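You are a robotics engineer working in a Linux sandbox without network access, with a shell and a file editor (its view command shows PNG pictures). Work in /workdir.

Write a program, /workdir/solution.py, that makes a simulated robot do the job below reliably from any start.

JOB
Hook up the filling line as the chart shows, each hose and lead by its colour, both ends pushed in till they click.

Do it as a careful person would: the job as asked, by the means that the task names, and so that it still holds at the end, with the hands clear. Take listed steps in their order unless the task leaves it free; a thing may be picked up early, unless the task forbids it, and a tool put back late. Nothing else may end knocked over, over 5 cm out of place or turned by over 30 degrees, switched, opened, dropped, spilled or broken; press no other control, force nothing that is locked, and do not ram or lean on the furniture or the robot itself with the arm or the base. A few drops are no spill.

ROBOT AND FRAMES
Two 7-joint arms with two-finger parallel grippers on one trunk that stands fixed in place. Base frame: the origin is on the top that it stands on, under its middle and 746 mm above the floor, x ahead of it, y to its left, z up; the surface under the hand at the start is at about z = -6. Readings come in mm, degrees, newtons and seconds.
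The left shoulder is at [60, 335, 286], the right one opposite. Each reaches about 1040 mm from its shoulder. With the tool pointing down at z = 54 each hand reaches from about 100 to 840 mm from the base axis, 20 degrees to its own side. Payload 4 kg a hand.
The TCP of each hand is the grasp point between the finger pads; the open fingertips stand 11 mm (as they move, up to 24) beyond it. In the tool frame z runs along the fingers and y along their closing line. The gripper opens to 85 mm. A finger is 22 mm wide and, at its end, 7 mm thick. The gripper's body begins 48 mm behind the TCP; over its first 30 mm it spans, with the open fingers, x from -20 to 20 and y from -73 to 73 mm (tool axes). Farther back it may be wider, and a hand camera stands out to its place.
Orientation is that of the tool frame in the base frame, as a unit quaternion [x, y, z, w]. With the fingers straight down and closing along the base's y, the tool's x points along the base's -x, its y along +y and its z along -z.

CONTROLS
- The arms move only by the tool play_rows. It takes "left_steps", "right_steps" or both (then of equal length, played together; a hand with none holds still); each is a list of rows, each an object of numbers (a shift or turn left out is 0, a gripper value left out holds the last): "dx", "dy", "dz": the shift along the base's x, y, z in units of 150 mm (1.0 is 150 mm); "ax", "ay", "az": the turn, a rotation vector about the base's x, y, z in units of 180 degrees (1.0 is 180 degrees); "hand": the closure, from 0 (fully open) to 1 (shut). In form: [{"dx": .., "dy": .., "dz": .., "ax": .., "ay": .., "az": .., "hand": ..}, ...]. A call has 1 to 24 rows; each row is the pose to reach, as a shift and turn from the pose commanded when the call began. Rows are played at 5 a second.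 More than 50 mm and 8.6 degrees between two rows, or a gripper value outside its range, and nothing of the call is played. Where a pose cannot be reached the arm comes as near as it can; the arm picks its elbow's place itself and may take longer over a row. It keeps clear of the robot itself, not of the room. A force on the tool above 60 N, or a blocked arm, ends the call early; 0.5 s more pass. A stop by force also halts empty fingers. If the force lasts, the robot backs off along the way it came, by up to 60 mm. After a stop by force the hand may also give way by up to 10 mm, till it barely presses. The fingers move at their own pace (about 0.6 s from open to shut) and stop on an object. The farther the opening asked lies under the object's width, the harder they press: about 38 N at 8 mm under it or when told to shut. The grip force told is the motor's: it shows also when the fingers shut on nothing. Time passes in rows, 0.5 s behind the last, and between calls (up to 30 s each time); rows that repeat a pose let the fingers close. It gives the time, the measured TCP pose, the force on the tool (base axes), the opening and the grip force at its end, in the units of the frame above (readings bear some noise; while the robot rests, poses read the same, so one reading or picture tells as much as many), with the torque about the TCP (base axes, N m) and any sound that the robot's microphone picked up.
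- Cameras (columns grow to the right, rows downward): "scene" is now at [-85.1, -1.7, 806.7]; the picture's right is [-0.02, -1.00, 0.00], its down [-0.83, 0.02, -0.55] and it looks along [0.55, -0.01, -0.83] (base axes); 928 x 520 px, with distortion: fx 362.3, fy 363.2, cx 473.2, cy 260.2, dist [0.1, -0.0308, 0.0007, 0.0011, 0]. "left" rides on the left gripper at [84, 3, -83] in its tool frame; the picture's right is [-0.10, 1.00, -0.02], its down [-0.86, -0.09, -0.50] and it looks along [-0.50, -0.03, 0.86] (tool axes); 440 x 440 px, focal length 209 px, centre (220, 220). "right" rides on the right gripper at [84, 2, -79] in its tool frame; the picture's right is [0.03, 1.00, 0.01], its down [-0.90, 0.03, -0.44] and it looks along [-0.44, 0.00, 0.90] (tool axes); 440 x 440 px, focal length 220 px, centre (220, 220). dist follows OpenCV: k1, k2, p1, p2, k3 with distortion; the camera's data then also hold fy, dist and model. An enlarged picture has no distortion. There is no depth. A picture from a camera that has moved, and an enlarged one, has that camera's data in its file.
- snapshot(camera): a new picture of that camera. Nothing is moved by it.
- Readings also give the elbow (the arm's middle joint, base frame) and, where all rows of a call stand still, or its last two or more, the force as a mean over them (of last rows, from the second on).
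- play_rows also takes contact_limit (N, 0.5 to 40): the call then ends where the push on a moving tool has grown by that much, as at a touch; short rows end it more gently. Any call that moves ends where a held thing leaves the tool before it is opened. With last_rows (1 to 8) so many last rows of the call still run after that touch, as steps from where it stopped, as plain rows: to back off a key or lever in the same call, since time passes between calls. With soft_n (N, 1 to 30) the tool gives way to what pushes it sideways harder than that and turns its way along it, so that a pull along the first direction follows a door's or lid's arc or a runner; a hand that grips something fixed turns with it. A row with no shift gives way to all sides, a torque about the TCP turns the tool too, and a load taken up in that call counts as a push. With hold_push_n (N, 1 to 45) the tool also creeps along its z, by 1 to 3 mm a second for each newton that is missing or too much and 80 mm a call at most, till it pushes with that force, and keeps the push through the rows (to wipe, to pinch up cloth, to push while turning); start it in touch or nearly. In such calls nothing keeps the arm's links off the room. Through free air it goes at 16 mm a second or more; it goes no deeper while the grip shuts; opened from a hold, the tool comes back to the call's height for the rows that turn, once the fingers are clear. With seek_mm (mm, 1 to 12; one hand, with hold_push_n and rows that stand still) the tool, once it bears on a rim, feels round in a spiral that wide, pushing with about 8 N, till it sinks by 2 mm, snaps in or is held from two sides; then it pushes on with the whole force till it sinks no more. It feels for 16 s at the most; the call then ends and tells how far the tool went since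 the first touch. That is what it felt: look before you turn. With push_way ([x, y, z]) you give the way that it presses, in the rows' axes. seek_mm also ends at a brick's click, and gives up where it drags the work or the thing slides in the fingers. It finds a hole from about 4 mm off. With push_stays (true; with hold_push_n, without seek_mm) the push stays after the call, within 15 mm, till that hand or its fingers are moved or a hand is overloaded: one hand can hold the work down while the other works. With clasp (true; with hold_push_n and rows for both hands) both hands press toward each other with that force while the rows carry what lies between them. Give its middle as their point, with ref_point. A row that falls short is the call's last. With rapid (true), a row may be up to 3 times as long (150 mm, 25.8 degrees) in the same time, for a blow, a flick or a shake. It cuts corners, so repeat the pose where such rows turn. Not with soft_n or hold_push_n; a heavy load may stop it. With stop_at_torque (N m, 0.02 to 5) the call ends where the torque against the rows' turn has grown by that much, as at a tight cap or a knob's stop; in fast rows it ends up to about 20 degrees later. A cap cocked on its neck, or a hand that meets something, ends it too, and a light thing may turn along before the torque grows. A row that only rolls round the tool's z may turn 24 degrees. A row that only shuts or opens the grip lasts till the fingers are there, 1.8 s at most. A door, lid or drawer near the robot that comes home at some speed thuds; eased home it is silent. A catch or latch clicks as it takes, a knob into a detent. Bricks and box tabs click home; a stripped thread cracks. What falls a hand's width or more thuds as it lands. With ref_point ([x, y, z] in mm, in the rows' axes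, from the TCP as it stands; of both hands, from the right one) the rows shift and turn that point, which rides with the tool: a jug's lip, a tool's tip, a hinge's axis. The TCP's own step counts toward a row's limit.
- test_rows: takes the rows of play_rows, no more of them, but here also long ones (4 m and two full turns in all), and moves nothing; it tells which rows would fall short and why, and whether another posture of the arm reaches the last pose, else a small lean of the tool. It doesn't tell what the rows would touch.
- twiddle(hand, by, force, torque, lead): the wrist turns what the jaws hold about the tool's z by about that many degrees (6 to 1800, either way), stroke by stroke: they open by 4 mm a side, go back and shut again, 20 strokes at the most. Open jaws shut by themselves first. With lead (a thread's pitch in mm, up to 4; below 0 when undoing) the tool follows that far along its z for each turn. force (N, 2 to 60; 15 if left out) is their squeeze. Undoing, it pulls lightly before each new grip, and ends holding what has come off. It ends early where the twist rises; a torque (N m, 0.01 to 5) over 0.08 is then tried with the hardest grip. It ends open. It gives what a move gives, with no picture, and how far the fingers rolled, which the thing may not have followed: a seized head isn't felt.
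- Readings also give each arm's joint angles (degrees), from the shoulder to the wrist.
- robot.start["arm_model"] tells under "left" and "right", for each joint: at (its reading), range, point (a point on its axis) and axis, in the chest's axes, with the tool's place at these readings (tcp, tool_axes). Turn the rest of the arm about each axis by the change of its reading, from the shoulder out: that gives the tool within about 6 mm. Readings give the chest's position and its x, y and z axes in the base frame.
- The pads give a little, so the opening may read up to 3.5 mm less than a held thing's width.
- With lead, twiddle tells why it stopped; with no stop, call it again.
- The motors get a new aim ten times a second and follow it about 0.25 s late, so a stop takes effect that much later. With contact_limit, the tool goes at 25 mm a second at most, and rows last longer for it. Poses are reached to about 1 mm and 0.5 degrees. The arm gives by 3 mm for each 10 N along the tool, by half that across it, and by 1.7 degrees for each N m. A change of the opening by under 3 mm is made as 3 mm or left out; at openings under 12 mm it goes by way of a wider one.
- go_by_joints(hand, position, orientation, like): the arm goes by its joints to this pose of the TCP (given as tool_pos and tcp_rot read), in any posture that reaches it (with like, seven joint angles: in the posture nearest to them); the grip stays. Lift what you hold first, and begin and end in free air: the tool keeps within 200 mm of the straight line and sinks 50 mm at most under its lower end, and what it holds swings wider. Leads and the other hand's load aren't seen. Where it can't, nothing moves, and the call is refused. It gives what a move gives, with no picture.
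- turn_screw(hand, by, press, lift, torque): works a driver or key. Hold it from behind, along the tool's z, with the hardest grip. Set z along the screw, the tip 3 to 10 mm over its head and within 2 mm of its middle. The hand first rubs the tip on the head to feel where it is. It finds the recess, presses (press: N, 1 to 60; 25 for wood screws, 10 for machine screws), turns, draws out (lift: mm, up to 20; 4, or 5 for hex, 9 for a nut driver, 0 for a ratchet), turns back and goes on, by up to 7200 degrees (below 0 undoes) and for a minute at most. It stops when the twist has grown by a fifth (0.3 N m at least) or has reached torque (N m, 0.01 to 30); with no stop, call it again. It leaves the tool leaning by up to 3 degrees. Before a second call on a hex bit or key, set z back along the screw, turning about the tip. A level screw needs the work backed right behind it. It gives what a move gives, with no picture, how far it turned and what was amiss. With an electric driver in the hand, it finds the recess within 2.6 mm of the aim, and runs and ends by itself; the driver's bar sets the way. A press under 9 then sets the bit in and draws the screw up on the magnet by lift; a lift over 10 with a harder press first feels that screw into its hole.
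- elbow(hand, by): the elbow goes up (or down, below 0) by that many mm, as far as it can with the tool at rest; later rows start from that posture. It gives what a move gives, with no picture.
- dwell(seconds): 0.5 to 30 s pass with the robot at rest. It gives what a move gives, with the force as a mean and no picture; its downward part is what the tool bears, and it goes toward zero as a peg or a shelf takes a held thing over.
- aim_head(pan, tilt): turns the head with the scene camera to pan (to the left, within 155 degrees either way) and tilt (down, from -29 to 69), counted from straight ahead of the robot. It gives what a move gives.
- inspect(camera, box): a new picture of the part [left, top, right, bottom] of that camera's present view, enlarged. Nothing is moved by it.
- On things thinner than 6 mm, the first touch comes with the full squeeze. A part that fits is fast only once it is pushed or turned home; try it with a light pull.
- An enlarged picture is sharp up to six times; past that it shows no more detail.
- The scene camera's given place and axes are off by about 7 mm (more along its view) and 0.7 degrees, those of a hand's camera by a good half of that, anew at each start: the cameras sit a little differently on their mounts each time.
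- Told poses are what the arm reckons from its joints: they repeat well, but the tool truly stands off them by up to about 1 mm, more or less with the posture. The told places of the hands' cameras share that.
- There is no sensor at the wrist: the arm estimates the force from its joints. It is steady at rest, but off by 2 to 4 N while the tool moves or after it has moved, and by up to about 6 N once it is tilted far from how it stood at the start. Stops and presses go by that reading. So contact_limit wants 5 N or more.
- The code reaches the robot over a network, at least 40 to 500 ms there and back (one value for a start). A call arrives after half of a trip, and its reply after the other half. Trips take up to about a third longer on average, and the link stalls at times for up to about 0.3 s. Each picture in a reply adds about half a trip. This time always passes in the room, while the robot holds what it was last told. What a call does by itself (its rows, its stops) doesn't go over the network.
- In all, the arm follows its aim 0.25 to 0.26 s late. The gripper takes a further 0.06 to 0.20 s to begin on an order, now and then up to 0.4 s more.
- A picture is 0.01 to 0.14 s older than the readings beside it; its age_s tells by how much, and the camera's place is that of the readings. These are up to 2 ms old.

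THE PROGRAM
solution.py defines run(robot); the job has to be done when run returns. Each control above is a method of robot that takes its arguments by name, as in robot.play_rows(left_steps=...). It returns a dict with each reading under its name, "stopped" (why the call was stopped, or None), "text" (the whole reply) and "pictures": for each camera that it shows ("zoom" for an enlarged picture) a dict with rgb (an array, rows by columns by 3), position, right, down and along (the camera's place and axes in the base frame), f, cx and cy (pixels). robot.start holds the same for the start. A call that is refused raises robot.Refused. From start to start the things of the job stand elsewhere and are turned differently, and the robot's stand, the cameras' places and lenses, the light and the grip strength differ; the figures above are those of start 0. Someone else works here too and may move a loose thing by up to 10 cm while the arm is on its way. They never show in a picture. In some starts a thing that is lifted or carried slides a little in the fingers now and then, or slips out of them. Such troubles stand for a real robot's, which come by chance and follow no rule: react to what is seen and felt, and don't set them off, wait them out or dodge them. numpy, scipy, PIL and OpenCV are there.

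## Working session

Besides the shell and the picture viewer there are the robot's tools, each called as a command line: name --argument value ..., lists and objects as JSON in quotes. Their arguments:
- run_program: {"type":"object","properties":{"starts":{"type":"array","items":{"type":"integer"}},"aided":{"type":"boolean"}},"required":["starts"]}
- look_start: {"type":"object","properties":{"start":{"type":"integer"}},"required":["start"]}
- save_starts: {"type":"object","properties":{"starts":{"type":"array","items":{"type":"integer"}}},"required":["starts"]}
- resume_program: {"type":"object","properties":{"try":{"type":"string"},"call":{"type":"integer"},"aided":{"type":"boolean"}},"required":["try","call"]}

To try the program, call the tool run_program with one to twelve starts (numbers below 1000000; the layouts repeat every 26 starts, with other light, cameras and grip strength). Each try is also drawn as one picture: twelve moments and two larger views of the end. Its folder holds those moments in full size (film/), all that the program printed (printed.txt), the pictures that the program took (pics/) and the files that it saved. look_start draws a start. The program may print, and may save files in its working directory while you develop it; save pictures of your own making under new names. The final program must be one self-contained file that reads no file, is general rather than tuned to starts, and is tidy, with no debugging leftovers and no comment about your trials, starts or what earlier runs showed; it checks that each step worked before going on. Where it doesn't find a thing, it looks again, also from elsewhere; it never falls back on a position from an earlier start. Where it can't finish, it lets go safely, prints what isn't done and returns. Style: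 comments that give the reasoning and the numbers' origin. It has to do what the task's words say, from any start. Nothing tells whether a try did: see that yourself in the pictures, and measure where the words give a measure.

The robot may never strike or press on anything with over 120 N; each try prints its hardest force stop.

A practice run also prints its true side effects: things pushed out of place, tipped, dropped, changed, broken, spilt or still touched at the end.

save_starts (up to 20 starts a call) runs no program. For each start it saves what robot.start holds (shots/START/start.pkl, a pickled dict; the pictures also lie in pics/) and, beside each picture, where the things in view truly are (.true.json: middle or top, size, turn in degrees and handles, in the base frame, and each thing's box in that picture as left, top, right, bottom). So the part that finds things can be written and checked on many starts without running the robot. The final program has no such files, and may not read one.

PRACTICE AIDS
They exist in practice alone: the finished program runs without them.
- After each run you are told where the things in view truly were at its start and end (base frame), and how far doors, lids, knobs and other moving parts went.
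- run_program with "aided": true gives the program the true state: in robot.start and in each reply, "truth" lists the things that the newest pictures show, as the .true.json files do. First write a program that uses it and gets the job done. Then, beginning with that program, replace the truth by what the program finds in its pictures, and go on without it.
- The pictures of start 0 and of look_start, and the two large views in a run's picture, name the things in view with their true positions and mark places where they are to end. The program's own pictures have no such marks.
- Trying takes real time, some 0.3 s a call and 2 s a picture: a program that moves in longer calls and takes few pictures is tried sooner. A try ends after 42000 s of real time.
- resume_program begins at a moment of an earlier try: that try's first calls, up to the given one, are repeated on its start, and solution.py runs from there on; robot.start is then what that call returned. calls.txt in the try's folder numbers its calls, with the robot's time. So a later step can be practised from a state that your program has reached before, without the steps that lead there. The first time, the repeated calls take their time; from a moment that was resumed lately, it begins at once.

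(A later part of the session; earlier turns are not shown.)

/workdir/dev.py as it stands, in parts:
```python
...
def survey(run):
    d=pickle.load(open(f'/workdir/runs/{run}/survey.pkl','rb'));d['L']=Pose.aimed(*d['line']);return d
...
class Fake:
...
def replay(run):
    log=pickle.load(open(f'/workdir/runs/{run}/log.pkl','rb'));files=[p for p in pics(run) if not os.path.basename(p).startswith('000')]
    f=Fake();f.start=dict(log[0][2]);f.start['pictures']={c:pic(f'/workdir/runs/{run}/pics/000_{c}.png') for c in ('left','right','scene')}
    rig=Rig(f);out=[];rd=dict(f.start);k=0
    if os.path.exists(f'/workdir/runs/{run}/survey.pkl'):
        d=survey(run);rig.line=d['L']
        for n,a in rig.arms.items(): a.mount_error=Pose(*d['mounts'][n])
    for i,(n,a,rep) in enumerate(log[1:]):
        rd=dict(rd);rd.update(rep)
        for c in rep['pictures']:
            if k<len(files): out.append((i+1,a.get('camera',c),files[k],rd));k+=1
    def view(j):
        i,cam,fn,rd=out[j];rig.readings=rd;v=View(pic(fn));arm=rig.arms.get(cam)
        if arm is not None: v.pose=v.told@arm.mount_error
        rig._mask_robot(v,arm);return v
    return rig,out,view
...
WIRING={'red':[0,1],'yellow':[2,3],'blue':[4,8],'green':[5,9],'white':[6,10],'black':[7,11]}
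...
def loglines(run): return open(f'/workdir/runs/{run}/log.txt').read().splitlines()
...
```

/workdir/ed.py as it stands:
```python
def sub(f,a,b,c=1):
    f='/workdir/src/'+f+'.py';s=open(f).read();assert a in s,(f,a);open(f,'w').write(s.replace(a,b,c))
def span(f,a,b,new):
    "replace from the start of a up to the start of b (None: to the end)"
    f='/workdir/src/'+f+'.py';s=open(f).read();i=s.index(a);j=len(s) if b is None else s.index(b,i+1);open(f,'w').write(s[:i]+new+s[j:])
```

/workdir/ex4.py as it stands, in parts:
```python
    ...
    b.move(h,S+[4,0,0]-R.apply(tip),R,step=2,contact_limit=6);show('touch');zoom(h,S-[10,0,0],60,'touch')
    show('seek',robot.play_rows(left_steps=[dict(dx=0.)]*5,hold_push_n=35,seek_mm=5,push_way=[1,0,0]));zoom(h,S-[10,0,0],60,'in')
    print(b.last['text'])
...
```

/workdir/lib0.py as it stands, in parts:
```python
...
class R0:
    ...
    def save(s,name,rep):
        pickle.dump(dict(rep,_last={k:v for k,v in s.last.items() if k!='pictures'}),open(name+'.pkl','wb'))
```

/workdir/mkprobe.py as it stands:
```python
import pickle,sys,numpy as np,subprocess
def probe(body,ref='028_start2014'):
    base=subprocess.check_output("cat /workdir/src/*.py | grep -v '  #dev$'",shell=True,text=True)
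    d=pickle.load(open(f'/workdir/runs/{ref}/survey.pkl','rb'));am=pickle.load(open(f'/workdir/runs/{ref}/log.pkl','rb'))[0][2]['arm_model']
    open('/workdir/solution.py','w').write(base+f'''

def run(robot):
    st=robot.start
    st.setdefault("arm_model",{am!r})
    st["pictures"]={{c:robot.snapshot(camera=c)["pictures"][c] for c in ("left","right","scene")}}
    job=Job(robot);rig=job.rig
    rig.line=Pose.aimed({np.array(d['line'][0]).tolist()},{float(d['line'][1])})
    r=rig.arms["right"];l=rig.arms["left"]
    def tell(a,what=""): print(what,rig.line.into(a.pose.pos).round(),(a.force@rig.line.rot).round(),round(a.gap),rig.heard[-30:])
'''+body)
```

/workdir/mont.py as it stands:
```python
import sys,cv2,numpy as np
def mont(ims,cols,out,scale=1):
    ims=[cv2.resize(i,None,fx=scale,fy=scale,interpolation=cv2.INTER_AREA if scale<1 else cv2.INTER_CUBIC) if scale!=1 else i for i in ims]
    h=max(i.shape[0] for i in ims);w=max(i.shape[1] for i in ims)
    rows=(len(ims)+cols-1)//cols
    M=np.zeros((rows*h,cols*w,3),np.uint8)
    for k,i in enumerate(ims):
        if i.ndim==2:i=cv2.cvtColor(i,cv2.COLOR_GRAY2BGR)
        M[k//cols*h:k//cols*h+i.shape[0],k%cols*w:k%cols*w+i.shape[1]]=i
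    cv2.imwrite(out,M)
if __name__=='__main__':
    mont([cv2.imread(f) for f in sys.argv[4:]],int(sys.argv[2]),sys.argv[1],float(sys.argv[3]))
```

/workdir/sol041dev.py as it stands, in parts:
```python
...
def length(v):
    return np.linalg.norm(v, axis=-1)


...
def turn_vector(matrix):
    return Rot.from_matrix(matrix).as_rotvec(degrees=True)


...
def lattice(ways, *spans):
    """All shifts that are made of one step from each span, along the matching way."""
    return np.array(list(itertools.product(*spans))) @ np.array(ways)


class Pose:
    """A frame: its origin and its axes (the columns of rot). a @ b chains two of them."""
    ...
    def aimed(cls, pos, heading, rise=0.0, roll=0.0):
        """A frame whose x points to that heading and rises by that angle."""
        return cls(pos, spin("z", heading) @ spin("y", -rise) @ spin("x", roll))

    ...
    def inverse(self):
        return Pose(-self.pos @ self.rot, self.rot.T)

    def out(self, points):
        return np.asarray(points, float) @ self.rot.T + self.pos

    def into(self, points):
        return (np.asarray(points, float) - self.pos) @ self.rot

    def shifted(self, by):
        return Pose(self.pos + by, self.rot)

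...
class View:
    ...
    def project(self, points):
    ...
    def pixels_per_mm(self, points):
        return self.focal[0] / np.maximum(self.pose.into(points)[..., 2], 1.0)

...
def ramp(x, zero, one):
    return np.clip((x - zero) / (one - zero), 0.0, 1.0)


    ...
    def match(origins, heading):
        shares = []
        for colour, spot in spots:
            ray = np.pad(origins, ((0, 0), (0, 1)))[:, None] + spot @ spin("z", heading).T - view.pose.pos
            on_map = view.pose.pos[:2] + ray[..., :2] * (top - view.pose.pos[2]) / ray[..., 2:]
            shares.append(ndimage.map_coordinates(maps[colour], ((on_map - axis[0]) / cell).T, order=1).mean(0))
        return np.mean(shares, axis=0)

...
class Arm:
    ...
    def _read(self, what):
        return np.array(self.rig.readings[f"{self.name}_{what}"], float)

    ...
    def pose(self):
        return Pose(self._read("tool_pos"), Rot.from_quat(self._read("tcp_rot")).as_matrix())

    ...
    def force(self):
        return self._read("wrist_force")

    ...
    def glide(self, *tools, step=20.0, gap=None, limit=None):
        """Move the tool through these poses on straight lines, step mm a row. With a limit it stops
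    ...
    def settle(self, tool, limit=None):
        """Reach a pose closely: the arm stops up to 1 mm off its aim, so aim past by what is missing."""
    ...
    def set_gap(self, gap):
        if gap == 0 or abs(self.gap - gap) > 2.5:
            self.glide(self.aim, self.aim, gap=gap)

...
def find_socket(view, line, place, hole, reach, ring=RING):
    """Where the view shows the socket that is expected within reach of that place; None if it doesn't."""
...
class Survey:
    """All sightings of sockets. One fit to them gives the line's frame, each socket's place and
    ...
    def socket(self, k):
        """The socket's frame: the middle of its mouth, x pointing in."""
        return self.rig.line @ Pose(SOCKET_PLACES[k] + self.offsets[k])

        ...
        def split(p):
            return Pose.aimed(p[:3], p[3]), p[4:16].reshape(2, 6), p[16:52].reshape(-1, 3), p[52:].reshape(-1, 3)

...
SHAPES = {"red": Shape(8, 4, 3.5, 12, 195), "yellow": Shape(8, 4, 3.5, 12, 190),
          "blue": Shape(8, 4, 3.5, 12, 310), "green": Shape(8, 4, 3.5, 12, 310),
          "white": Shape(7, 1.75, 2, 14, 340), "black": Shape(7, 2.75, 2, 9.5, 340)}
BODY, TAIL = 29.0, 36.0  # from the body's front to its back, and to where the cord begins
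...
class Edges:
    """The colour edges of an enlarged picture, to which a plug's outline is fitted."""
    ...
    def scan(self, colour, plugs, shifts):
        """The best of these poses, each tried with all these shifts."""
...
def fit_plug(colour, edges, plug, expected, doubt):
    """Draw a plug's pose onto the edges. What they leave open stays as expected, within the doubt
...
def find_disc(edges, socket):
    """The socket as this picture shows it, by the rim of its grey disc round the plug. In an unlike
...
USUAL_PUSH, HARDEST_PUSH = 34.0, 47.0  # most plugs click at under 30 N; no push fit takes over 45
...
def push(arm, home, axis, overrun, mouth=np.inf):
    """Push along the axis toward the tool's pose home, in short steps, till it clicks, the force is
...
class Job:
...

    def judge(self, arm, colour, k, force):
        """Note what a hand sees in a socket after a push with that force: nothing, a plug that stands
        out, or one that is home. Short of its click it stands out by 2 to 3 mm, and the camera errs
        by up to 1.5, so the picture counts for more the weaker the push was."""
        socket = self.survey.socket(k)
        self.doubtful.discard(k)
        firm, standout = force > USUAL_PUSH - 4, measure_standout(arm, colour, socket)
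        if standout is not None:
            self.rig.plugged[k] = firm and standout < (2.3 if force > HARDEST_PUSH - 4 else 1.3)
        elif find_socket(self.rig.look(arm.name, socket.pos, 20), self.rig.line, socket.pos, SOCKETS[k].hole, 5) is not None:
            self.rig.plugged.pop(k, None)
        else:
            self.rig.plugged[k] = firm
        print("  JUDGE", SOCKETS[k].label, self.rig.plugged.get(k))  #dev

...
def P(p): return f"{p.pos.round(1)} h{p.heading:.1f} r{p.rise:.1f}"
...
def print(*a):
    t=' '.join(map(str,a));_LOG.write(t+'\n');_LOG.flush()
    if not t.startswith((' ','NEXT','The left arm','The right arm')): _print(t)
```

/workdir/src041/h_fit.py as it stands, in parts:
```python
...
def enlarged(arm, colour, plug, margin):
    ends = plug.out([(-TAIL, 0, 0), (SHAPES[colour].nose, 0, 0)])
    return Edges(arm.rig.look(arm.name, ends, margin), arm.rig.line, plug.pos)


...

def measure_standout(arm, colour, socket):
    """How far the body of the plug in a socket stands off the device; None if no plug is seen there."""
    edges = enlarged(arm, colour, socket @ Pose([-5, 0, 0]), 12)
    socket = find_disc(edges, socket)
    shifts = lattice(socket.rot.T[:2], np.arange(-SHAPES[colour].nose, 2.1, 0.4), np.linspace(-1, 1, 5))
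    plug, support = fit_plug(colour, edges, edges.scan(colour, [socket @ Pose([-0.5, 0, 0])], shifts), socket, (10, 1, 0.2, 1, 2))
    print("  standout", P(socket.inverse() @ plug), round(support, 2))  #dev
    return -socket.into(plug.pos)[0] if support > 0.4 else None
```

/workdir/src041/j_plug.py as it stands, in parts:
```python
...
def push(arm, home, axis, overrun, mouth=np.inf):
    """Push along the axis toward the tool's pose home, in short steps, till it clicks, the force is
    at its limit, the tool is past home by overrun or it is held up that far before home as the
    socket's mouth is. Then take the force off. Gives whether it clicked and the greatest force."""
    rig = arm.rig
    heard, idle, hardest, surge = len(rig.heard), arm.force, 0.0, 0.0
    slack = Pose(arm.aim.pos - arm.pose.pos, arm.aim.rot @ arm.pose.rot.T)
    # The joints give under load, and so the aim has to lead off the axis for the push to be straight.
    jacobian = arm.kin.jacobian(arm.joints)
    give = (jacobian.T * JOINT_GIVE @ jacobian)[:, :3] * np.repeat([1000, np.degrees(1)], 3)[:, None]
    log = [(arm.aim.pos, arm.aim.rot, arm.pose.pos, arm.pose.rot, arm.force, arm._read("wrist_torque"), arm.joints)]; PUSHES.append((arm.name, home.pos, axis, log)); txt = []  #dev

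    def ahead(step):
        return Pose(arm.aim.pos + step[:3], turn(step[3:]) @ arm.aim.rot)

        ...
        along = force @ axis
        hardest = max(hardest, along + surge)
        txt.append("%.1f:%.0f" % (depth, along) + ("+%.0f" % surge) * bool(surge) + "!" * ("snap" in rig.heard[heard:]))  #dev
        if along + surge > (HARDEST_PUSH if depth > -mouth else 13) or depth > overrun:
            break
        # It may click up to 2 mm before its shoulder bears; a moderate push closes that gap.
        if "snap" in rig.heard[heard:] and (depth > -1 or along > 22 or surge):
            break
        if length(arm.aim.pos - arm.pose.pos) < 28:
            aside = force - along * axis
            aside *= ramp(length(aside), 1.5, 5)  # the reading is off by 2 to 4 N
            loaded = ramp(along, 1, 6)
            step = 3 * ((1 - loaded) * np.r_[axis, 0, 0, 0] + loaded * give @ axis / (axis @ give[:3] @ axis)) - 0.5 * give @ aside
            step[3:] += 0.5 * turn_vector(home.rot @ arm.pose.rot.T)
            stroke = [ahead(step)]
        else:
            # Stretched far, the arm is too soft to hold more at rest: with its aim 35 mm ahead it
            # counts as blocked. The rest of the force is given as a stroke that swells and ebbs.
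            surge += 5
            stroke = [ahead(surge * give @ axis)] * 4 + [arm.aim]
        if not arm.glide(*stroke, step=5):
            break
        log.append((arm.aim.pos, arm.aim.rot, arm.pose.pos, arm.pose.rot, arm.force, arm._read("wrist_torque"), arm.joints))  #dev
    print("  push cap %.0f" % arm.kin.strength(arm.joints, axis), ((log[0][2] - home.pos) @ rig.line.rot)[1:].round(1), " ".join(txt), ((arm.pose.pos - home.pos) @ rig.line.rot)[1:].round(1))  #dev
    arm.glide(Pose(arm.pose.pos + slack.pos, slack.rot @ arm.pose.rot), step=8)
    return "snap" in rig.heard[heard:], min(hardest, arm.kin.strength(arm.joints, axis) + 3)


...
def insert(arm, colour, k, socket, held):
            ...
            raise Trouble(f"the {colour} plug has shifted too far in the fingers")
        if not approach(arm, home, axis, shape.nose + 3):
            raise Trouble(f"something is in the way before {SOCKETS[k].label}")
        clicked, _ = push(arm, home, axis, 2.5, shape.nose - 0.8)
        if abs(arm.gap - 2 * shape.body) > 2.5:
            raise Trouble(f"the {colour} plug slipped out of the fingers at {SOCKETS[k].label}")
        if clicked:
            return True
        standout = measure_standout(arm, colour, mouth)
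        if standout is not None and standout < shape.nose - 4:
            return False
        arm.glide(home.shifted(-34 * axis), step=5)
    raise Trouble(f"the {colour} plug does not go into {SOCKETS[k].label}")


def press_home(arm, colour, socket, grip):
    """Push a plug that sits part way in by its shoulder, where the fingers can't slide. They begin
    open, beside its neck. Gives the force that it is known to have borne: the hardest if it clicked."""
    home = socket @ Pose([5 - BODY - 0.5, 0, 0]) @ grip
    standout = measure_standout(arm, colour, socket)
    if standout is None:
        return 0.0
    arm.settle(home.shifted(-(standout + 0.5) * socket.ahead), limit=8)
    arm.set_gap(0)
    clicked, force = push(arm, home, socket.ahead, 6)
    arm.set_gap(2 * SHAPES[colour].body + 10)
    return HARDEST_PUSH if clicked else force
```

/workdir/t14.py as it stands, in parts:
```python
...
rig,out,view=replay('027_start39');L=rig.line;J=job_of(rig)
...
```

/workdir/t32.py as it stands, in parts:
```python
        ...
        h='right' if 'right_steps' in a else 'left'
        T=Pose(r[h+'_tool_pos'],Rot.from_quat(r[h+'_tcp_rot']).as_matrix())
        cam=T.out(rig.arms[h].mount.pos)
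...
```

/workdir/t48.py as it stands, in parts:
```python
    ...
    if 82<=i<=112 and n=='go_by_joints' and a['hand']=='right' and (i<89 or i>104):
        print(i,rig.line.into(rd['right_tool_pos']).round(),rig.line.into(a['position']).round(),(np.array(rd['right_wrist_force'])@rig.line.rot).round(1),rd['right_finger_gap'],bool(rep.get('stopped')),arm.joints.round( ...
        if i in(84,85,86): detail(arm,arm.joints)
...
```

```bash
cd /workdir && cat > t53.py <<'E'
from dev import *
import re
rows=[]
for d in sorted(glob.glob('runs/03[3-9]_start*/pushes.pkl')+glob.glob('runs/04[01]_start*/pushes.pkl')):
    run=d.split('/')[1];L=survey(run)['L'];Pp=pickle.load(open(d,'rb'))
    info=[]
    for l in loglines(run):
        m=re.match(r'\s+(HOOK|AGAIN) (\w+) ([A-Z]+ [A-Z]+).*lean (\S+) roll \S+ endroll (\S+)',l)
        if m: cur=m.groups()
        if l.startswith('  push'): info.append((cur,'!' in l))
    for (name,home,axis,log),(cur,click) in zip(Pp,info):
        if cur[0]!='HOOK' or 'START' in cur[2] or 'POWER' in cur[2]: continue
        pos=np.array([(e[2]-home)@L.rot for e in log]);F=np.array([(e[4]-log[0][4])@L.rot for e in log])
        if pos[-1,0]<-6: continue
        k=np.where(pos[:,0]<-2.5)[0][-1]
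        rows.append((click,-F[:,0].min(),*pos[k,1:],*pos[-1,1:],float(cur[3]),float(cur[4]),*F[k,1:],length(home),len(log)))
R=np.array(rows);np.save('R.npy',R);print(len(R),(R[:,0]==0).sum())
ok=R[:,0]==1
print('final lateral mean/sd',R[ok,4:6].mean(0),R[ok,4:6].std(0),'before',R[ok,2:4].mean(0),R[ok,2:4].std(0))
dev=length(R[:,2:4])
for a,b in ((0,.3),(.3,.6),(.6,.9),(.9,1.3),(1.3,2),(2,9)):
    s=(dev>=a)&(dev<b);print(a,b,s.sum(),'fail',(s&~ok).sum(),'force',R[s,1].mean().round(1),R[s,1].max())
for a,b in ((-9,-.5),(-.5,0),(0,.5),(.5,1),(1,1.5),(1.5,9)):
    s=(R[:,3]>=a)&(R[:,3]<b);print('z',a,b,s.sum(),'fail',(s&~ok).sum(),'force',R[s,1].mean().round(1),R[s,1].max(),'Fz',R[s,9].mean().round(1))
for lean in (5,10,20,30):
    s=R[:,6]==lean;print('lean',lean,s.sum(),(s&~ok).sum(),R[s,1].mean().round(1),R[s,2:4].mean(0))
print(R[~ok].round(1))
E
python3 t53.py
```

```text
347 11
final lateral mean/sd [0.06 0.24] [0.27 0.52] before [0.04 0.34] [0.26 0.48]
0 0.3 84 fail 1 force 23.0 30.418598281363902
0.3 0.6 124 fail 2 force 23.7 34.22948869463838
0.6 0.9 89 fail 3 force 23.7 31.201700826788915
0.9 1.3 37 fail 0 force 25.1 35.98948155525375
1.3 2 9 fail 3 force 25.2 32.358589596814134
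2 9 4 fail 2 force 31.3 33.828858143516456
z -9 -0.5 19 fail 2 force 23.4 27.394768233714395 Fz -2.3
z -0.5 0 61 fail 3 force 23.1 30.071622231105444 Fz -1.7
z 0 0.5 139 fail 1 force 23.3 34.22948869463838 Fz -1.3
z 0.5 1 103 fail 0 force 24.3 35.12459526061894 Fz -1.0
z 1 1.5 19 fail 3 force 25.4 35.98948155525375 Fz -0.8
z 1.5 9 6 fail 2 force 29.3 33.828858143516456 Fz -1.5
lean 5 10 0 24.3 [-0.03  0.36]
lean 10 296 1 23.8 [0.05 0.35]
lean 20 33 5 23.4 [0.11 0.18]
lean 30 8 5 25.2 [-0.56  1.1 ]
[[  0.   26.    0.1  -0.6   0.   -0.7  20.  -15.   -0.7  -2.5 611.6  20. ]
 [  0.   28.7   0.4  -0.2   0.4  -0.2  20.  -15.   -3.3  -2.4 613.7  19. ]
 [  0.   28.1   0.    0.1   0.3   0.3  10.    0.    3.4  -2.2 623.   19. ]
 [  0.   28.3   0.7   1.3   1.9   3.7  20.  -15.   -1.6  -0.8 604.9  20. ]
 [  0.   23.6   0.5  -0.2   0.5  -0.6  20.  -15.   -2.9  -2.1 611.3  20. ]
 [  0.   33.2  -0.5   3.5  -0.7   3.9  30.    0.    3.8  -3.  497.   19. ]
 [  0.   22.2  -1.3   1.3  -2.6   3.   30.   30.    3.6  -2.7 819.3  19. ]
 [  0.   22.9  -0.8  -0.2  -1.1   1.2  30.   30.    2.4  -1.8 823.5  18. ]
 [  0.   25.3  -0.1  -0.8  -0.   -1.5  20.    0.   -0.   -2.  687.9  15. ]
 [  0.   24.5  -1.3   1.3  -2.5   3.1  30.   30.    3.4  -3.7 818.5  19. ]
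 [  0.   31.1  -0.3   2.4  -0.3   3.6  30.    0.    2.4  -3.9 680.8  19. ]]
```

```bash
cd /workdir && cat > p1.py <<'E'
from mkprobe import probe
probe('''
    a=r;axis=rig.line.ahead;base=a.aim;p0=a.pose.pos;home=a.pose.shifted(rig.line.rot@[2.9,1.7,-2.6])
    def say(w): print(w,rig.readings["stopped"],((a.pose.pos-p0)@rig.line.rot).round(1),(turn_vector(a.pose.rot@base.rot.T)@rig.line.rot).round(1),(a.force@rig.line.rot).round(),(a._read("wrist_torque")@rig.line.rot).round(2),a.gap,rig.heard)
    goal=home.shifted(-2.9*axis)
    for n in range(6):
        a.glide(a.aim.shifted(0.8*(goal.pos-a.pose.pos)));say(((a.aim.pos-p0)@rig.line.rot).round(1))
        if length(goal.pos-a.pose.pos)<0.4: break
    call=rig.call
    def c(*x,**k):
        rep=call(*x,**k);say("");return rep
    rig.call=c
    print(push(a,home,axis,6))
''','041_start6020')
E
python3 p1.py
```

```text
(no output)
```

resume_program --try "041_start6020" --call 93

```text
start 6020: the program ran to its end; ended at 168 s after 20 calls; force stops 0; side effects: red hose a is still touched; red hose is still touched; picture: runs/048_start6020/film.png
truly, at the start (base frame, mm): red hose middle [730.0, -39.0, -4.0]; red coupler middle [849.0, -51.0, -1.0], turned 88.0 degrees; red coupler middle [613.0, -13.0, -1.0], turned -106.0 degrees; yellow hose middle [777.0, 93.0, -4.0]; yellow coupler middle [891.0, 80.0, -1.0], turned -92.0 degrees; yellow coupler middle [667.0, 122.0, -1.0], turned 74.0 degrees; blue hose middle [751.0, 201.0, -5.0]; blue coupler middle [899.0, 127.0, -1.0], turned -142.0 degrees; blue coupler middle [606.0, 148.0, -1.0], turned 137.0 degrees; green hose middle [332.0, 161.0, -5.0]; green coupler middle [482.0, 249.0, -1.0], turned 136.0 degrees; green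 coupler middle [165.0, 161.0, -1.0], turned -109.0 degrees; white lead middle [284.0, 47.0, -5.0]; white plug middle [466.0, -12.0, -2.0], turned -120.0 degrees; white plug middle [109.0, 11.0, -2.0], turned 127.0 degrees; black lead middle [242.0, -23.0, -6.0]
truly, at the end (base frame, mm): red hose middle [787.0, 4.0, 24.0]; red coupler middle [821.0, -108.0, 37.0], turned 4.0 degrees; red coupler middle [711.0, 90.0, 1.0], turned -157.0 degrees; yellow hose middle [777.0, 93.0, -4.0]; yellow coupler middle [891.0, 80.0, -1.0], turned 88.0 degrees; yellow coupler middle [667.0, 122.0, -1.0], turned 74.0 degrees; blue hose middle [751.0, 201.0, -5.0]; blue coupler middle [899.0, 127.0, -1.0], turned -142.0 degrees; blue coupler middle [606.0, 148.0, -1.0], turned 137.0 degrees; green hose middle [332.0, 161.0, -5.0]; green coupler middle [482.0, 249.0, -1.0], turned 136.0 degrees; green coupler middle [165.0, 161.0, -1.0], turned -109.0 degrees; white lead middle [284.0, 47.0, -5.0]; white plug middle [466.0, -12.0, -2.0], turned -120.0 degrees; white plug middle [109.0, 11.0, -2.0], turned 127.0 degrees; black lead middle [242.0, -23.0, -6.0]
[-0.   1.4 -2.1] None [-0.1  0.4  0. ] [ 0.  -0.1 -0.2] [-1. -2.  0.] [-0.07  0.04 -0.14] 9.4 
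[ 0.1  2.4 -4.2] None [-0.5  2.  -1.1] [ 0.1  0.  -0.3] [-1. -2.  2.] [-0.26  0.   -0.16] 9.0 
[ 0.5  2.1 -5.4] None [-0.6  2.3 -1.4] [ 0.2 -0.1 -0.3] [-0. -2.  3.] [-0.17 -0.01 -0.12] 9.4 
[ 0.9  1.6 -6.3] None [-0.6  2.3 -1.7] [ 0.4 -0.1 -0.1] [-1. -0.  4.] [-0.2  -0.   -0.06] 9.0 
[ 1.4  1.1 -7. ] None [-0.5  2.2 -1.8] [ 0.4 -0.1  0.1] [-2.  0.  4.] [-0.18 -0.02 -0.04] 9.0 
[ 1.8  0.7 -7.7] None [-0.6  2.2 -1.9] [ 0.4 -0.1  0.1] [-2. -0.  5.] [-0.16 -0.02 -0.02] 9.0 
 None [-0.5  2.1 -2.1] [0.5 0.1 0.2] [-6.  1.  3.] [-0.12 -0.09 -0.04] 9.0 
 None [-0.5  1.9 -2.1] [0.6 0.1 0.4] [-8.  2.  2.] [-0.14 -0.01  0.02] 9.0 
 None [-0.5  2.2 -1.9] [0.1 0.4 0.2] [-10.   2.   3.] [-0.18  0.01  0.22] 9.0 
 None [-0.5  2.2 -2.1] [0.1 0.2 0.1] [-12.   2.   2.] [-0.17  0.13  0.27] 9.0 
 None [-0.4  1.9 -2.5] [ 0.1 -0.1  0.4] [-15.   1.   2.] [-0.1   0.06  0.22] 9.0 
 None [-0.4  2.1 -2.4] [-0.2 -0.2  0. ] [-17.   0.   2.] [-0.01  0.25  0.37] 9.0 
 None [-0.4  1.9 -2.4] [-0.  -0.   0.2] [-19.   0.   1.] [0.15 0.16 0.36] 9.0 
 None [-0.3  1.8 -2.2] [-0.3  0.  -0.1] [-22.  -0.   2.] [0.15 0.35 0.49] 9.0 
 None [-0.3  1.7 -2.3] [-0.2  0.  -0.1] [-24.   1.   2.] [0.07 0.45 0.54] 9.0 
 None [ 4.   2.1 -3. ] [-0.4 -0.5 -0.3] [-24.   3.   2.] [-0.42 -0.24  0.  ] 9.4 snap
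 None [ 4.   2.2 -3.5] [-0.1 -0.6  0. ] [-4.  1.  2.] [-0.28 -0.27 -0.04] 9.4 snap
(True, np.float64(27.348920623444183))
```

```bash
cd /workdir && cat > t54.py <<'E'
from dev import *
# collect the pictures of seated plugs
import os
items=[]
for d in sorted(glob.glob('runs/03[347]_start*/pushes.pkl')+glob.glob('runs/04[01]_start*/pushes.pkl')):
    run=d.split('/')[1]
    try: rig,out,view=replay(run)
    except Exception as e: print(run,e);continue
    S=Survey(rig);log=pickle.load(open(f'runs/{run}/log.pkl','rb'))
    sp=np.array([S.socket(k).pos for k in range(12)]);snaps=[]
    for i,(n,a,r) in enumerate(log):
        if 'snap' in str(r.get('heard')):
            h='left' if 'left_steps' in a else 'right'
            tip=np.array(r[h+'_tool_pos'])+18*Rot.from_quat(r[h+'_tcp_rot']).as_matrix()[:,2]
            snaps.append((i,length(sp-tip).argmin()))
    for j,(i,cam,fn,rd) in enumerate(out):
        n,a,r=log[i]
        if n!='inspect' or cam=='scene': continue
        rig.readings=rd;arm=rig.arms[cam];lens=arm.lens;lens.pose=arm.pose@arm.mount@arm.mount_error
        for k in range(12):
            col=[c for c in WIRING if k in WIRING[c]][0]
            pts=(S.socket(k)@Pose([-5,0,0])).out([(-TAIL,0,0),(SHAPES[col].nose,0,0)])
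            uv,pad=lens.project(pts),12*lens.pixels_per_mm(pts)[:,None]
            low,high=np.clip((uv-pad).min(0),0,lens.size),np.clip((uv+pad).max(0),0,lens.size)
            half=np.maximum((high-low)/2,lens.size/12);mid=np.clip((low+high)/2,half,lens.size-half)
            if abs(np.r_[mid-half,mid+half]-a['box']).max()<0.8:
                items.append((run,j,i,k,col,any(s<i and kk==k for s,kk in snaps)))
pickle.dump(items,open('seated.pkl','wb'));print(len(items),sum(not x[-1] for x in items))
E
python3 t54.py | tail -5
cat > t55.py <<'E'
from dev import *
import builtins,io,contextlib
items=pickle.load(open('seated.pkl','rb'));part=int(sys.argv[1]);res=[];cur=None
runs=sorted({x[0] for x in items})[part::2]
for run,j,i,k,col,cl in items:
    if run not in runs: continue
    if run!=cur: cur=run;rig,out,view=replay(run);S=Survey(rig)
    s=S.socket(k);e=Edges(view(j),rig.line,s.pos)
    with contextlib.redirect_stdout(io.StringIO()): s=find_disc(e,s)
    shifts=lattice(s.rot.T[:2],np.arange(-SHAPES[col].nose,2.1,0.4),np.linspace(-1,1,5))
    p0,s0=fit_plug(col,e,e.scan(col,[s@Pose([-0.5,0,0])],shifts),s,(10,1,0.2,1,2))
    r=[-s.into(p0.pos)[0],s0]
    if s0<0.9 or not cl:
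        first=e.scan(col,[s@Pose.aimed([5,0,0],a,b)@Pose([-5.5,0,0]) for a,b in itertools.product(range(-6,7,2),repeat=2)],shifts)
        p,s1=fit_plug(col,e,first,first,(10,1,0.2,1,2));q=s.inverse()@p
        r+=[-q.pos[0],s1,q.heading,q.rise,*q.out([-BODY,0,0])[1:]]
    else: r+=[np.nan]*6
    res.append((run,i,k,cl,np.array(r)))
pickle.dump(res,open(f'seat{part}.pkl','wb'))
E
(timeout 560 python3 t55.py 0 & timeout 560 python3 t55.py 1; wait) 2>&1 | tail
```

```text
1060 34
```

```bash
cd /workdir && python3 - <<'E'
import pickle,numpy as np
np.set_printoptions(precision=2,suppress=True,linewidth=170)
res=pickle.load(open('seat0.pkl','rb'))+pickle.load(open('seat1.pkl','rb'))
print('unclicked: old standout, support | new standout, support, heading, rise, neck y z')
for r in res:
    if not r[3]: print(r[0],r[1],r[2],r[4])
C=np.array([r[4] for r in res if r[3]]);print(len(C),'old standout pct',np.percentile(C[:,0],[0,1,5,50,95,99,100]),'support',np.percentile(C[:,1],[0,1,5,50]))
s=~np.isnan(C[:,2]);print(s.sum(),'new',np.percentile(C[s,2],[0,1,5,50,95,99,100]),'tilt',np.percentile(np.hypot(C[s,4],C[s,5]),[50,90,99,100]),'gain',np.percentile(C[s,3]-C[s,1],[50,90,99,100]))
for r in res:
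    if r[3] and (r[4][3]-r[4][1]>0.1 or r[4][0]>1.3): print(r[0],r[1],r[2],r[4])
E
```

```text
unclicked: old standout, support | new standout, support, heading, rise, neck y z
033_start3028 137 9 [ 1.33  1.    1.34  1.    0.17 -0.32  0.64  0.33]
033_start3028 143 9 [ 1.72  0.98  3.08  0.97 -0.02 -0.8   0.52  1.08]
033_start3028 927 10 [10.83  0.26 10.18  0.24  2.    4.18 -0.31 -2.47]
033_start3028 933 10 [12.9   0.29 12.91  0.28 -0.77  0.54  0.63 -0.1 ]
033_start3028 934 10 [12.64  0.27 12.68  0.27 -0.79  0.45  0.67 -0.08]
034_start3028 133 9 [ 0.64  0.86  3.39  0.96 -1.93 -2.33  1.31  2.27]
034_start3028 139 9 [ 1.55  0.98  3.17  0.98 -1.67 -2.15  1.3   1.51]
034_start3028 344 10 [ 5.67  0.94  5.65  0.94 -2.44 -0.5   1.69  0.17]
034_start3028 351 10 [ 6.13  0.99  6.14  0.99 -2.68  0.36  1.94  0.06]
037_start5020 157 1 [-1.23  0.47  4.67  0.89  0.9  -5.89 -0.57  4.13]
037_start5020 161 1 [ 0.62  0.57  4.    0.98  0.82 -5.68 -0.45  3.87]
037_start5032 80 0 [-0.58  0.52  3.7   0.91  3.09 -4.18 -2.51  3.22]
037_start5032 84 0 [ 0.62  0.55  2.95  0.91  2.9  -3.92 -2.24  2.75]
041_start6006 168 0 [ 2.46  0.99  3.5   0.99  2.23 -1.38 -1.65  1.16]
041_start6006 174 0 [ 1.93  1.    3.11  0.98  2.39 -1.69 -1.6   1.23]
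041_start6006 353 2 [ 1.47  0.99  2.54  0.97 -0.42 -2.26  0.33  1.41]
041_start6020 80 0 [-1.44  0.46  2.8   0.92  2.79 -4.57 -2.2   3.15]
041_start6020 87 0 [ 1.03  0.64  3.76  0.98  2.88 -4.43 -2.01  2.85]
041_start6020 111 0 [ 0.08  0.54  3.96  0.98  3.56 -4.72 -2.71  3.68]
041_start6020 338 2 [ 0.28  0.64  2.76  0.81  0.69 -4.44 -0.82  2.63]
041_start6020 340 2 [ 0.49  0.55  3.64  0.91  0.96 -4.57 -0.55  2.98]
041_start6020 347 2 [ 1.41  0.56  3.48  0.98  0.43 -4.25 -0.4   2.75]
041_start6020 370 2 [ 1.4   0.6   3.43  0.97  1.65 -4.08 -1.16  2.67]
041_start6020 554 0 [ 1.65  0.74  4.3   0.97  3.45 -4.75 -2.94  3.48]
041_start6020 560 2 [ 3.    1.    3.38  1.    0.63 -3.58 -0.03  1.64]
041_start6020 584 2 [ 1.32  0.85  3.93  0.99  0.82 -3.91 -0.68  2.68]
041_start6020 603 0 [ 0.89  0.76  3.19  0.97  3.17 -3.9  -2.28  2.58]
033_start3054 117 9 [ 3.76  0.99  3.76  0.99 -0.06  0.56 -0.06  0.14]
033_start3054 123 9 [3.73 0.98 3.73 0.98 0.35 0.49 0.25 0.1 ]
034_start3026 468 4 [ 1.58  0.98  0.67  1.   -0.98  1.69  1.42 -1.09]
034_start3026 470 4 [ 1.99  1.    1.06  0.99 -0.65  1.4   0.54 -0.89]
034_start3026 474 4 [ 2.09  0.97  2.09  0.97 -0.81  0.56  0.57  0.04]
034_start3054 126 9 [ 2.38  0.99  2.36  0.99  0.47 -0.05 -0.35  0.12]
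034_start3054 132 9 [ 1.11  0.91  1.11  0.91  0.08 -0.39  0.21  0.3 ]
1026 old standout pct [-3.58 -1.63 -0.85 -0.12  0.52  1.05  1.71] support [0.54 0.69 0.8  0.99]
143 new [-2.74 -1.95 -1.77 -0.45  1.35  3.21  4.65] tilt [1.8  4.04 6.15 6.36] gain [-0.    0.14  0.24  0.25]
034_start3020 590 0 [-1.87  0.76  0.69  0.91  0.89 -1.93 -0.65  1.64]
034_start3020 593 0 [-1.77  0.78 -0.4   0.99  0.23 -1.59 -0.59  1.3 ]
037_start5020 221 0 [-1.45  0.81 -0.67  0.99 -0.29 -1.12  0.23  1.29]
037_start5030 229 11 [-0.72  0.68 -0.22  0.92 -0.06 -0.37  0.15  1.02]
037_start5032 103 0 [-1.64  0.77 -0.47  0.99  0.26 -1.09 -0.53  1.28]
040_start6012 414 10 [1.35 0.97  nan  nan  nan  nan  nan  nan]
040_start6015 155 0 [-0.75  0.86 -0.16  1.    0.19 -0.67 -0.49  1.18]
040_start6015 576 7 [1.48 0.98  nan  nan  nan  nan  nan  nan]
040_start6018 517 10 [ 0.26  0.56  1.47  0.81 -2.78 -5.17  2.44  3.52]
033_start3022 417 11 [-0.61  0.75 -0.58  0.93  0.15 -0.65 -0.1   1.09]
037_start5022 135 0 [-1.33  0.75 -0.29  0.98  1.05 -0.93 -0.93  1.27]
037_start5026 491 10 [-0.17  0.69  1.19  0.83 -2.75 -5.55  2.18  3.63]
037_start5056 553 7 [1.5 1.  nan nan nan nan nan nan]
037_start5056 561 11 [1.71 0.94  nan  nan  nan  nan  nan  nan]
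040_start6009 178 0 [-1.34  0.76 -0.35  0.91 -0.46 -0.86  0.48  1.2 ]
040_start6009 391 9 [-1.91  0.73 -0.66  0.9   0.62 -1.61 -0.19  1.4 ]
040_start6013 202 10 [ 1.05  0.77  2.22  0.92 -0.22  0.59  0.05  0.85]
041_start6013 541 11 [ 1.13  0.68  1.84  0.8  -1.69 -3.89  1.6   2.45]
041_start6021 129 11 [-0.39  0.79  0.97  0.9  -0.35 -0.95  0.36  1.18]
041_start6027 73 0 [-1.3   0.74  0.12  0.95  0.39 -0.38 -0.24  1.23]
041_start6029 230 0 [-1.52  0.74 -0.63  0.95  0.21 -1.13 -0.08  1.26]
```

```bash
cd /workdir && cat > e60.py <<'E'
from ed import *
s=open('src/h_fit.py').read()
i=s.index('def measure_standout');
s=s[:i]+'''def measure_seated(arm, colour, socket):
    """The pose of the plug in a socket, in that socket's frame; None if no plug is seen there. Short
    of its click it stands out and may be cocked about its nose; that has to fit clearly better."""
    edges = enlarged(arm, colour, socket @ Pose([-5, 0, 0]), 12)
    socket = find_disc(edges, socket)
    shifts = lattice(socket.rot.T[:2], np.arange(-SHAPES[colour].nose, 2.1, 0.4), np.linspace(-1, 1, 5))
    best, least = None, 0.4
    for tilts in ([0], range(-6, 7, 2)):
        first = edges.scan(colour, [socket @ Pose.aimed([5, 0, 0], swing, rise) @ Pose([-5.5, 0, 0])
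                                    for swing in tilts for rise in tilts], shifts)
        plug, support = fit_plug(colour, edges, first, first, (10, 1, 0.2, 1, 2))
        print("  standout", P(socket.inverse() @ plug), round(support, 2))  #dev
        if support > least:
            best, least = socket.inverse() @ plug, support + 0.1
        if support > 0.9:
            break
    return best


'''
open('src/h_fit.py','w').write(s)
span('j_plug','        if length(arm.aim.pos - arm.pose.pos) < 28:','        if not arm.glide(*stroke, step=5):','''        # The hole centres the plug while the push is light. A hard one would buckle it out of line, so
        # the tool is then kept there. It also yields to a side force beyond the reading's error of 2 to 4 N.
        centre = arm.pose.pos if hardest < 10 else centre
        drift, aside = (v - (v @ axis) * axis for v in (arm.pose.pos - centre, force))
        mend = np.r_[-ramp(length(drift), 0.4, 1.4) * drift, 0.5 * turn_vector(home.rot @ arm.pose.rot.T)]
        mend -= 0.5 * ramp(length(aside), 1.5, 5) * give @ aside
        if length(arm.aim.pos - arm.pose.pos) < 28:
            loaded = ramp(along, 1, 6)
            stroke = [ahead(mend + 3 * ((1 - loaded) * np.r_[axis, 0, 0, 0] + loaded * give @ axis / (axis @ give[:3] @ axis)))]
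        else:
            # Stretched far, the arm is too soft to hold more at rest: with its aim 35 mm ahead it
            # counts as blocked. The rest of the force is given as a stroke that swells and ebbs.
            surge += 5
            stroke = [ahead(mend + surge * give @ axis)] * 4 + [ahead(mend)]
''')
sub('j_plug','heard, idle, hardest, surge = len(rig.heard), arm.force, 0.0, 0.0','heard, idle, centre, hardest, surge = len(rig.heard), arm.force, arm.pose.pos, 0.0, 0.0')
sub('j_plug','''        standout = measure_standout(arm, colour, mouth)
        if standout is not None and standout < shape.nose - 4:''','''        seated = measure_seated(arm, colour, mouth)
        if seated is not None and seated.pos[0] > 4 - shape.nose:''')
span('j_plug','def press_home','    clicked, force = push(arm, home, socket.ahead, 6)','''def press_home(arm, colour, socket, grip):
    """Push a plug that sits part way in by its shoulder, where the fingers can't slide. They begin
    open, beside its neck, and first set it straight: cocked, it jams. Gives the force that it is
    known to have borne: the hardest if it clicked."""
    home = socket @ Pose([5 - BODY - 0.5, 0, 0]) @ grip
    seated = measure_seated(arm, colour, socket)
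    if seated is None:
        return 0.0
    off = seated.out([-BODY, 0, 0]) + (BODY - 0.5, 0, 0)
    arm.settle(home.shifted(socket.rot @ off), limit=8)
    arm.set_gap(0)
    arm.settle(home.shifted(off[0] * socket.ahead))
''')
span('k_job','    def judge','        elif find_socket(','''    def judge(self, arm, colour, k, force):
        """Note what a hand sees in a socket after a push with that force: nothing, a plug that stands
        out, or one that is home. Short of its click it stands out by only 3 mm, and the camera errs
        by up to 2, so no plug counts as home that hasn't clicked or borne the hardest push."""
        socket = self.survey.socket(k)
        self.doubtful.discard(k)
        firm, seated = force > HARDEST_PUSH - 4, measure_seated(arm, colour, socket)
        if seated is not None:
            self.rig.plugged[k] = firm and seated.pos[0] > -2.5
''')
E
python3 e60.py && cat ed.py && sed -n 30,80p src/j_plug.py && grep -n measure_standout src/*.py; ./build.sh && python3 t14.py | tail -5
```

```text
def sub(f,a,b,c=1):
    f='/workdir/src/'+f+'.py';s=open(f).read();assert a in s,(f,a);open(f,'w').write(s.replace(a,b,c))
def span(f,a,b,new):
    "replace from the start of a up to the start of b (None: to the end)"
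    f='/workdir/src/'+f+'.py';s=open(f).read();i=s.index(a);j=len(s) if b is None else s.index(b,i+1);open(f,'w').write(s[:i]+new+s[j:])


def push(arm, home, axis, overrun, mouth=np.inf):
    """Push along the axis toward the tool's pose home, in short steps, till it clicks, the force is
    at its limit, the tool is past home by overrun or it is held up that far before home as the
    socket's mouth is. Then take the force off. Gives whether it clicked and the greatest force."""
    rig = arm.rig
    heard, idle, centre, hardest, surge = len(rig.heard), arm.force, arm.pose.pos, 0.0, 0.0
    slack = Pose(arm.aim.pos - arm.pose.pos, arm.aim.rot @ arm.pose.rot.T)
    # The joints give under load, and so the aim has to lead off the axis for the push to be straight.
    jacobian = arm.kin.jacobian(arm.joints)
    give = (jacobian.T * JOINT_GIVE @ jacobian)[:, :3] * np.repeat([1000, np.degrees(1)], 3)[:, None]
    log = [(arm.aim.pos, arm.aim.rot, arm.pose.pos, arm.pose.rot, arm.force, arm._read("wrist_torque"), arm.joints)]; PUSHES.append((arm.name, home.pos, axis, log)); txt = []  #dev

    def ahead(step):
        return Pose(arm.aim.pos + step[:3], turn(step[3:]) @ arm.aim.rot)

    for _ in range(30):
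        force, depth = idle - arm.force, (arm.pose.pos - home.pos) @ axis
        along = force @ axis
        hardest = max(hardest, along + surge)
        txt.append("%.1f:%.0f" % (depth, along) + ("+%.0f" % surge) * bool(surge) + "!" * ("snap" in rig.heard[heard:]))  #dev
        if along + surge > (HARDEST_PUSH if depth > -mouth else 13) or depth > overrun:
            break
        # It may click up to 2 mm before its shoulder bears; a moderate push closes that gap.
        if "snap" in rig.heard[heard:] and (depth > -1 or along > 22 or surge):
            break
        # The hole centres the plug while the push is light. A hard one would buckle it out of line, so
        # the tool is then kept there. It also yields to a side force beyond the reading's error of 2 to 4 N.
        centre = arm.pose.pos if hardest < 10 else centre
        drift, aside = (v - (v @ axis) * axis for v in (arm.pose.pos - centre, force))
        mend = np.r_[-ramp(length(drift), 0.4, 1.4) * drift, 0.5 * turn_vector(home.rot @ arm.pose.rot.T)]
        mend -= 0.5 * ramp(length(aside), 1.5, 5) * give @ aside
        if length(arm.aim.pos - arm.pose.pos) < 28:
            loaded = ramp(along, 1, 6)
            stroke = [ahead(mend + 3 * ((1 - loaded) * np.r_[axis, 0, 0, 0] + loaded * give @ axis / (axis @ give[:3] @ axis)))]
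        else:
            # Stretched far, the arm is too soft to hold more at rest: with its aim 35 mm ahead it
            # counts as blocked. The rest of the force is given as a stroke that swells and ebbs.
            surge += 5
            stroke = [ahead(mend + surge * give @ axis)] * 4 + [ahead(mend)]
        if not arm.glide(*stroke, step=5):
            break
        log.append((arm.aim.pos, arm.aim.rot, arm.pose.pos, arm.pose.rot, arm.force, arm._read("wrist_torque"), arm.joints))  #dev
    print("  push cap %.0f" % arm.kin.strength(arm.joints, axis), ((log[0][2] - home.pos) @ rig.line.rot)[1:].round(1), " ".join(txt), ((arm.pose.pos - home.pos) @ rig.line.rot)[1:].round(1))  #dev
    arm.glide(Pose(arm.pose.pos + slack.pos, slack.rot @ arm.pose.rot), step=8)
    return "snap" in rig.heard[heard:], min(hardest, arm.kin.strength(arm.joints, axis) + 3)


def lined_up(tool, plug, socket):
    """The tool's pose that puts the plug it holds home in the socket, turned as little as may be."""
2049 solution.py
1 at [ -99. -350.    7.] h90 lean 10 roll 0 endroll 0 open 20 slide 0 cost 5.7 to [ -70. -405.] True
2 at [ -99. -350.    7.] h90 lean 10 roll 0 endroll 0 open 20 slide 14 cost 7.6 to [ -70. -405.] True
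3 None True
  tow (7, 'at [ -99. -350.    7.] h90 lean 0 roll 0 endroll 0 open 20 slide -14 cost 7.1 to [-176. -405.]')
4 at [ -99. -350.    7.] h90 lean 10 roll 0 endroll 0 open 20 slide -26 cost 8.7 to [ -70. -405.] True
```

```bash
cd /workdir && cat > t56.py <<'E'
from dev import *
import dev,io,contextlib
items=pickle.load(open('seated.pkl','rb'));part=int(sys.argv[1]);res=[];cur=None
runs=sorted({x[0] for x in items})[part::2]
for run,j,i,k,col,cl in items:
    if run not in runs: continue
    if run!=cur: cur=run;rig,out,view=replay(run);S=Survey(rig)
    s=S.socket(k);dev.enlarged=lambda *a:Edges(view(j),rig.line,s.pos)
    with contextlib.redirect_stdout(io.StringIO()): p=measure_seated(None,col,s)
    res.append((run,i,k,cl,np.array([np.nan]*3 if p is None else [-p.pos[0],p.heading,p.rise])))
pickle.dump(res,open(f'seat{part}.pkl','wb'))
E
(timeout 560 python3 t56.py 0 & timeout 560 python3 t56.py 1; wait) 2>&1 | tail; python3 - <<'E'
import pickle,numpy as np
np.set_printoptions(precision=1,suppress=True,linewidth=170)
res=pickle.load(open('seat0.pkl','rb'))+pickle.load(open('seat1.pkl','rb'))
print(np.sort([r[4][0] for r in res if not r[3]]))
C=np.array([r[4] for r in res if r[3]]);print(np.isnan(C[:,0]).sum(),np.sort(C[:,0])[-12:])
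E
```

```text
[1.1 1.3 1.5 1.5 1.6 1.7 2.  2.  2.1 2.4 2.5 2.8 2.8 3.  3.  3.2 3.4 3.4 3.5 3.6 3.7 3.7 3.8 3.8 3.9 4.  4.  4.3 4.7 5.7 6.1 nan nan nan]
0 [1.1 1.2 1.2 1.2 1.3 1.3 1.5 1.5 1.5 1.7 1.8 2.2]
```

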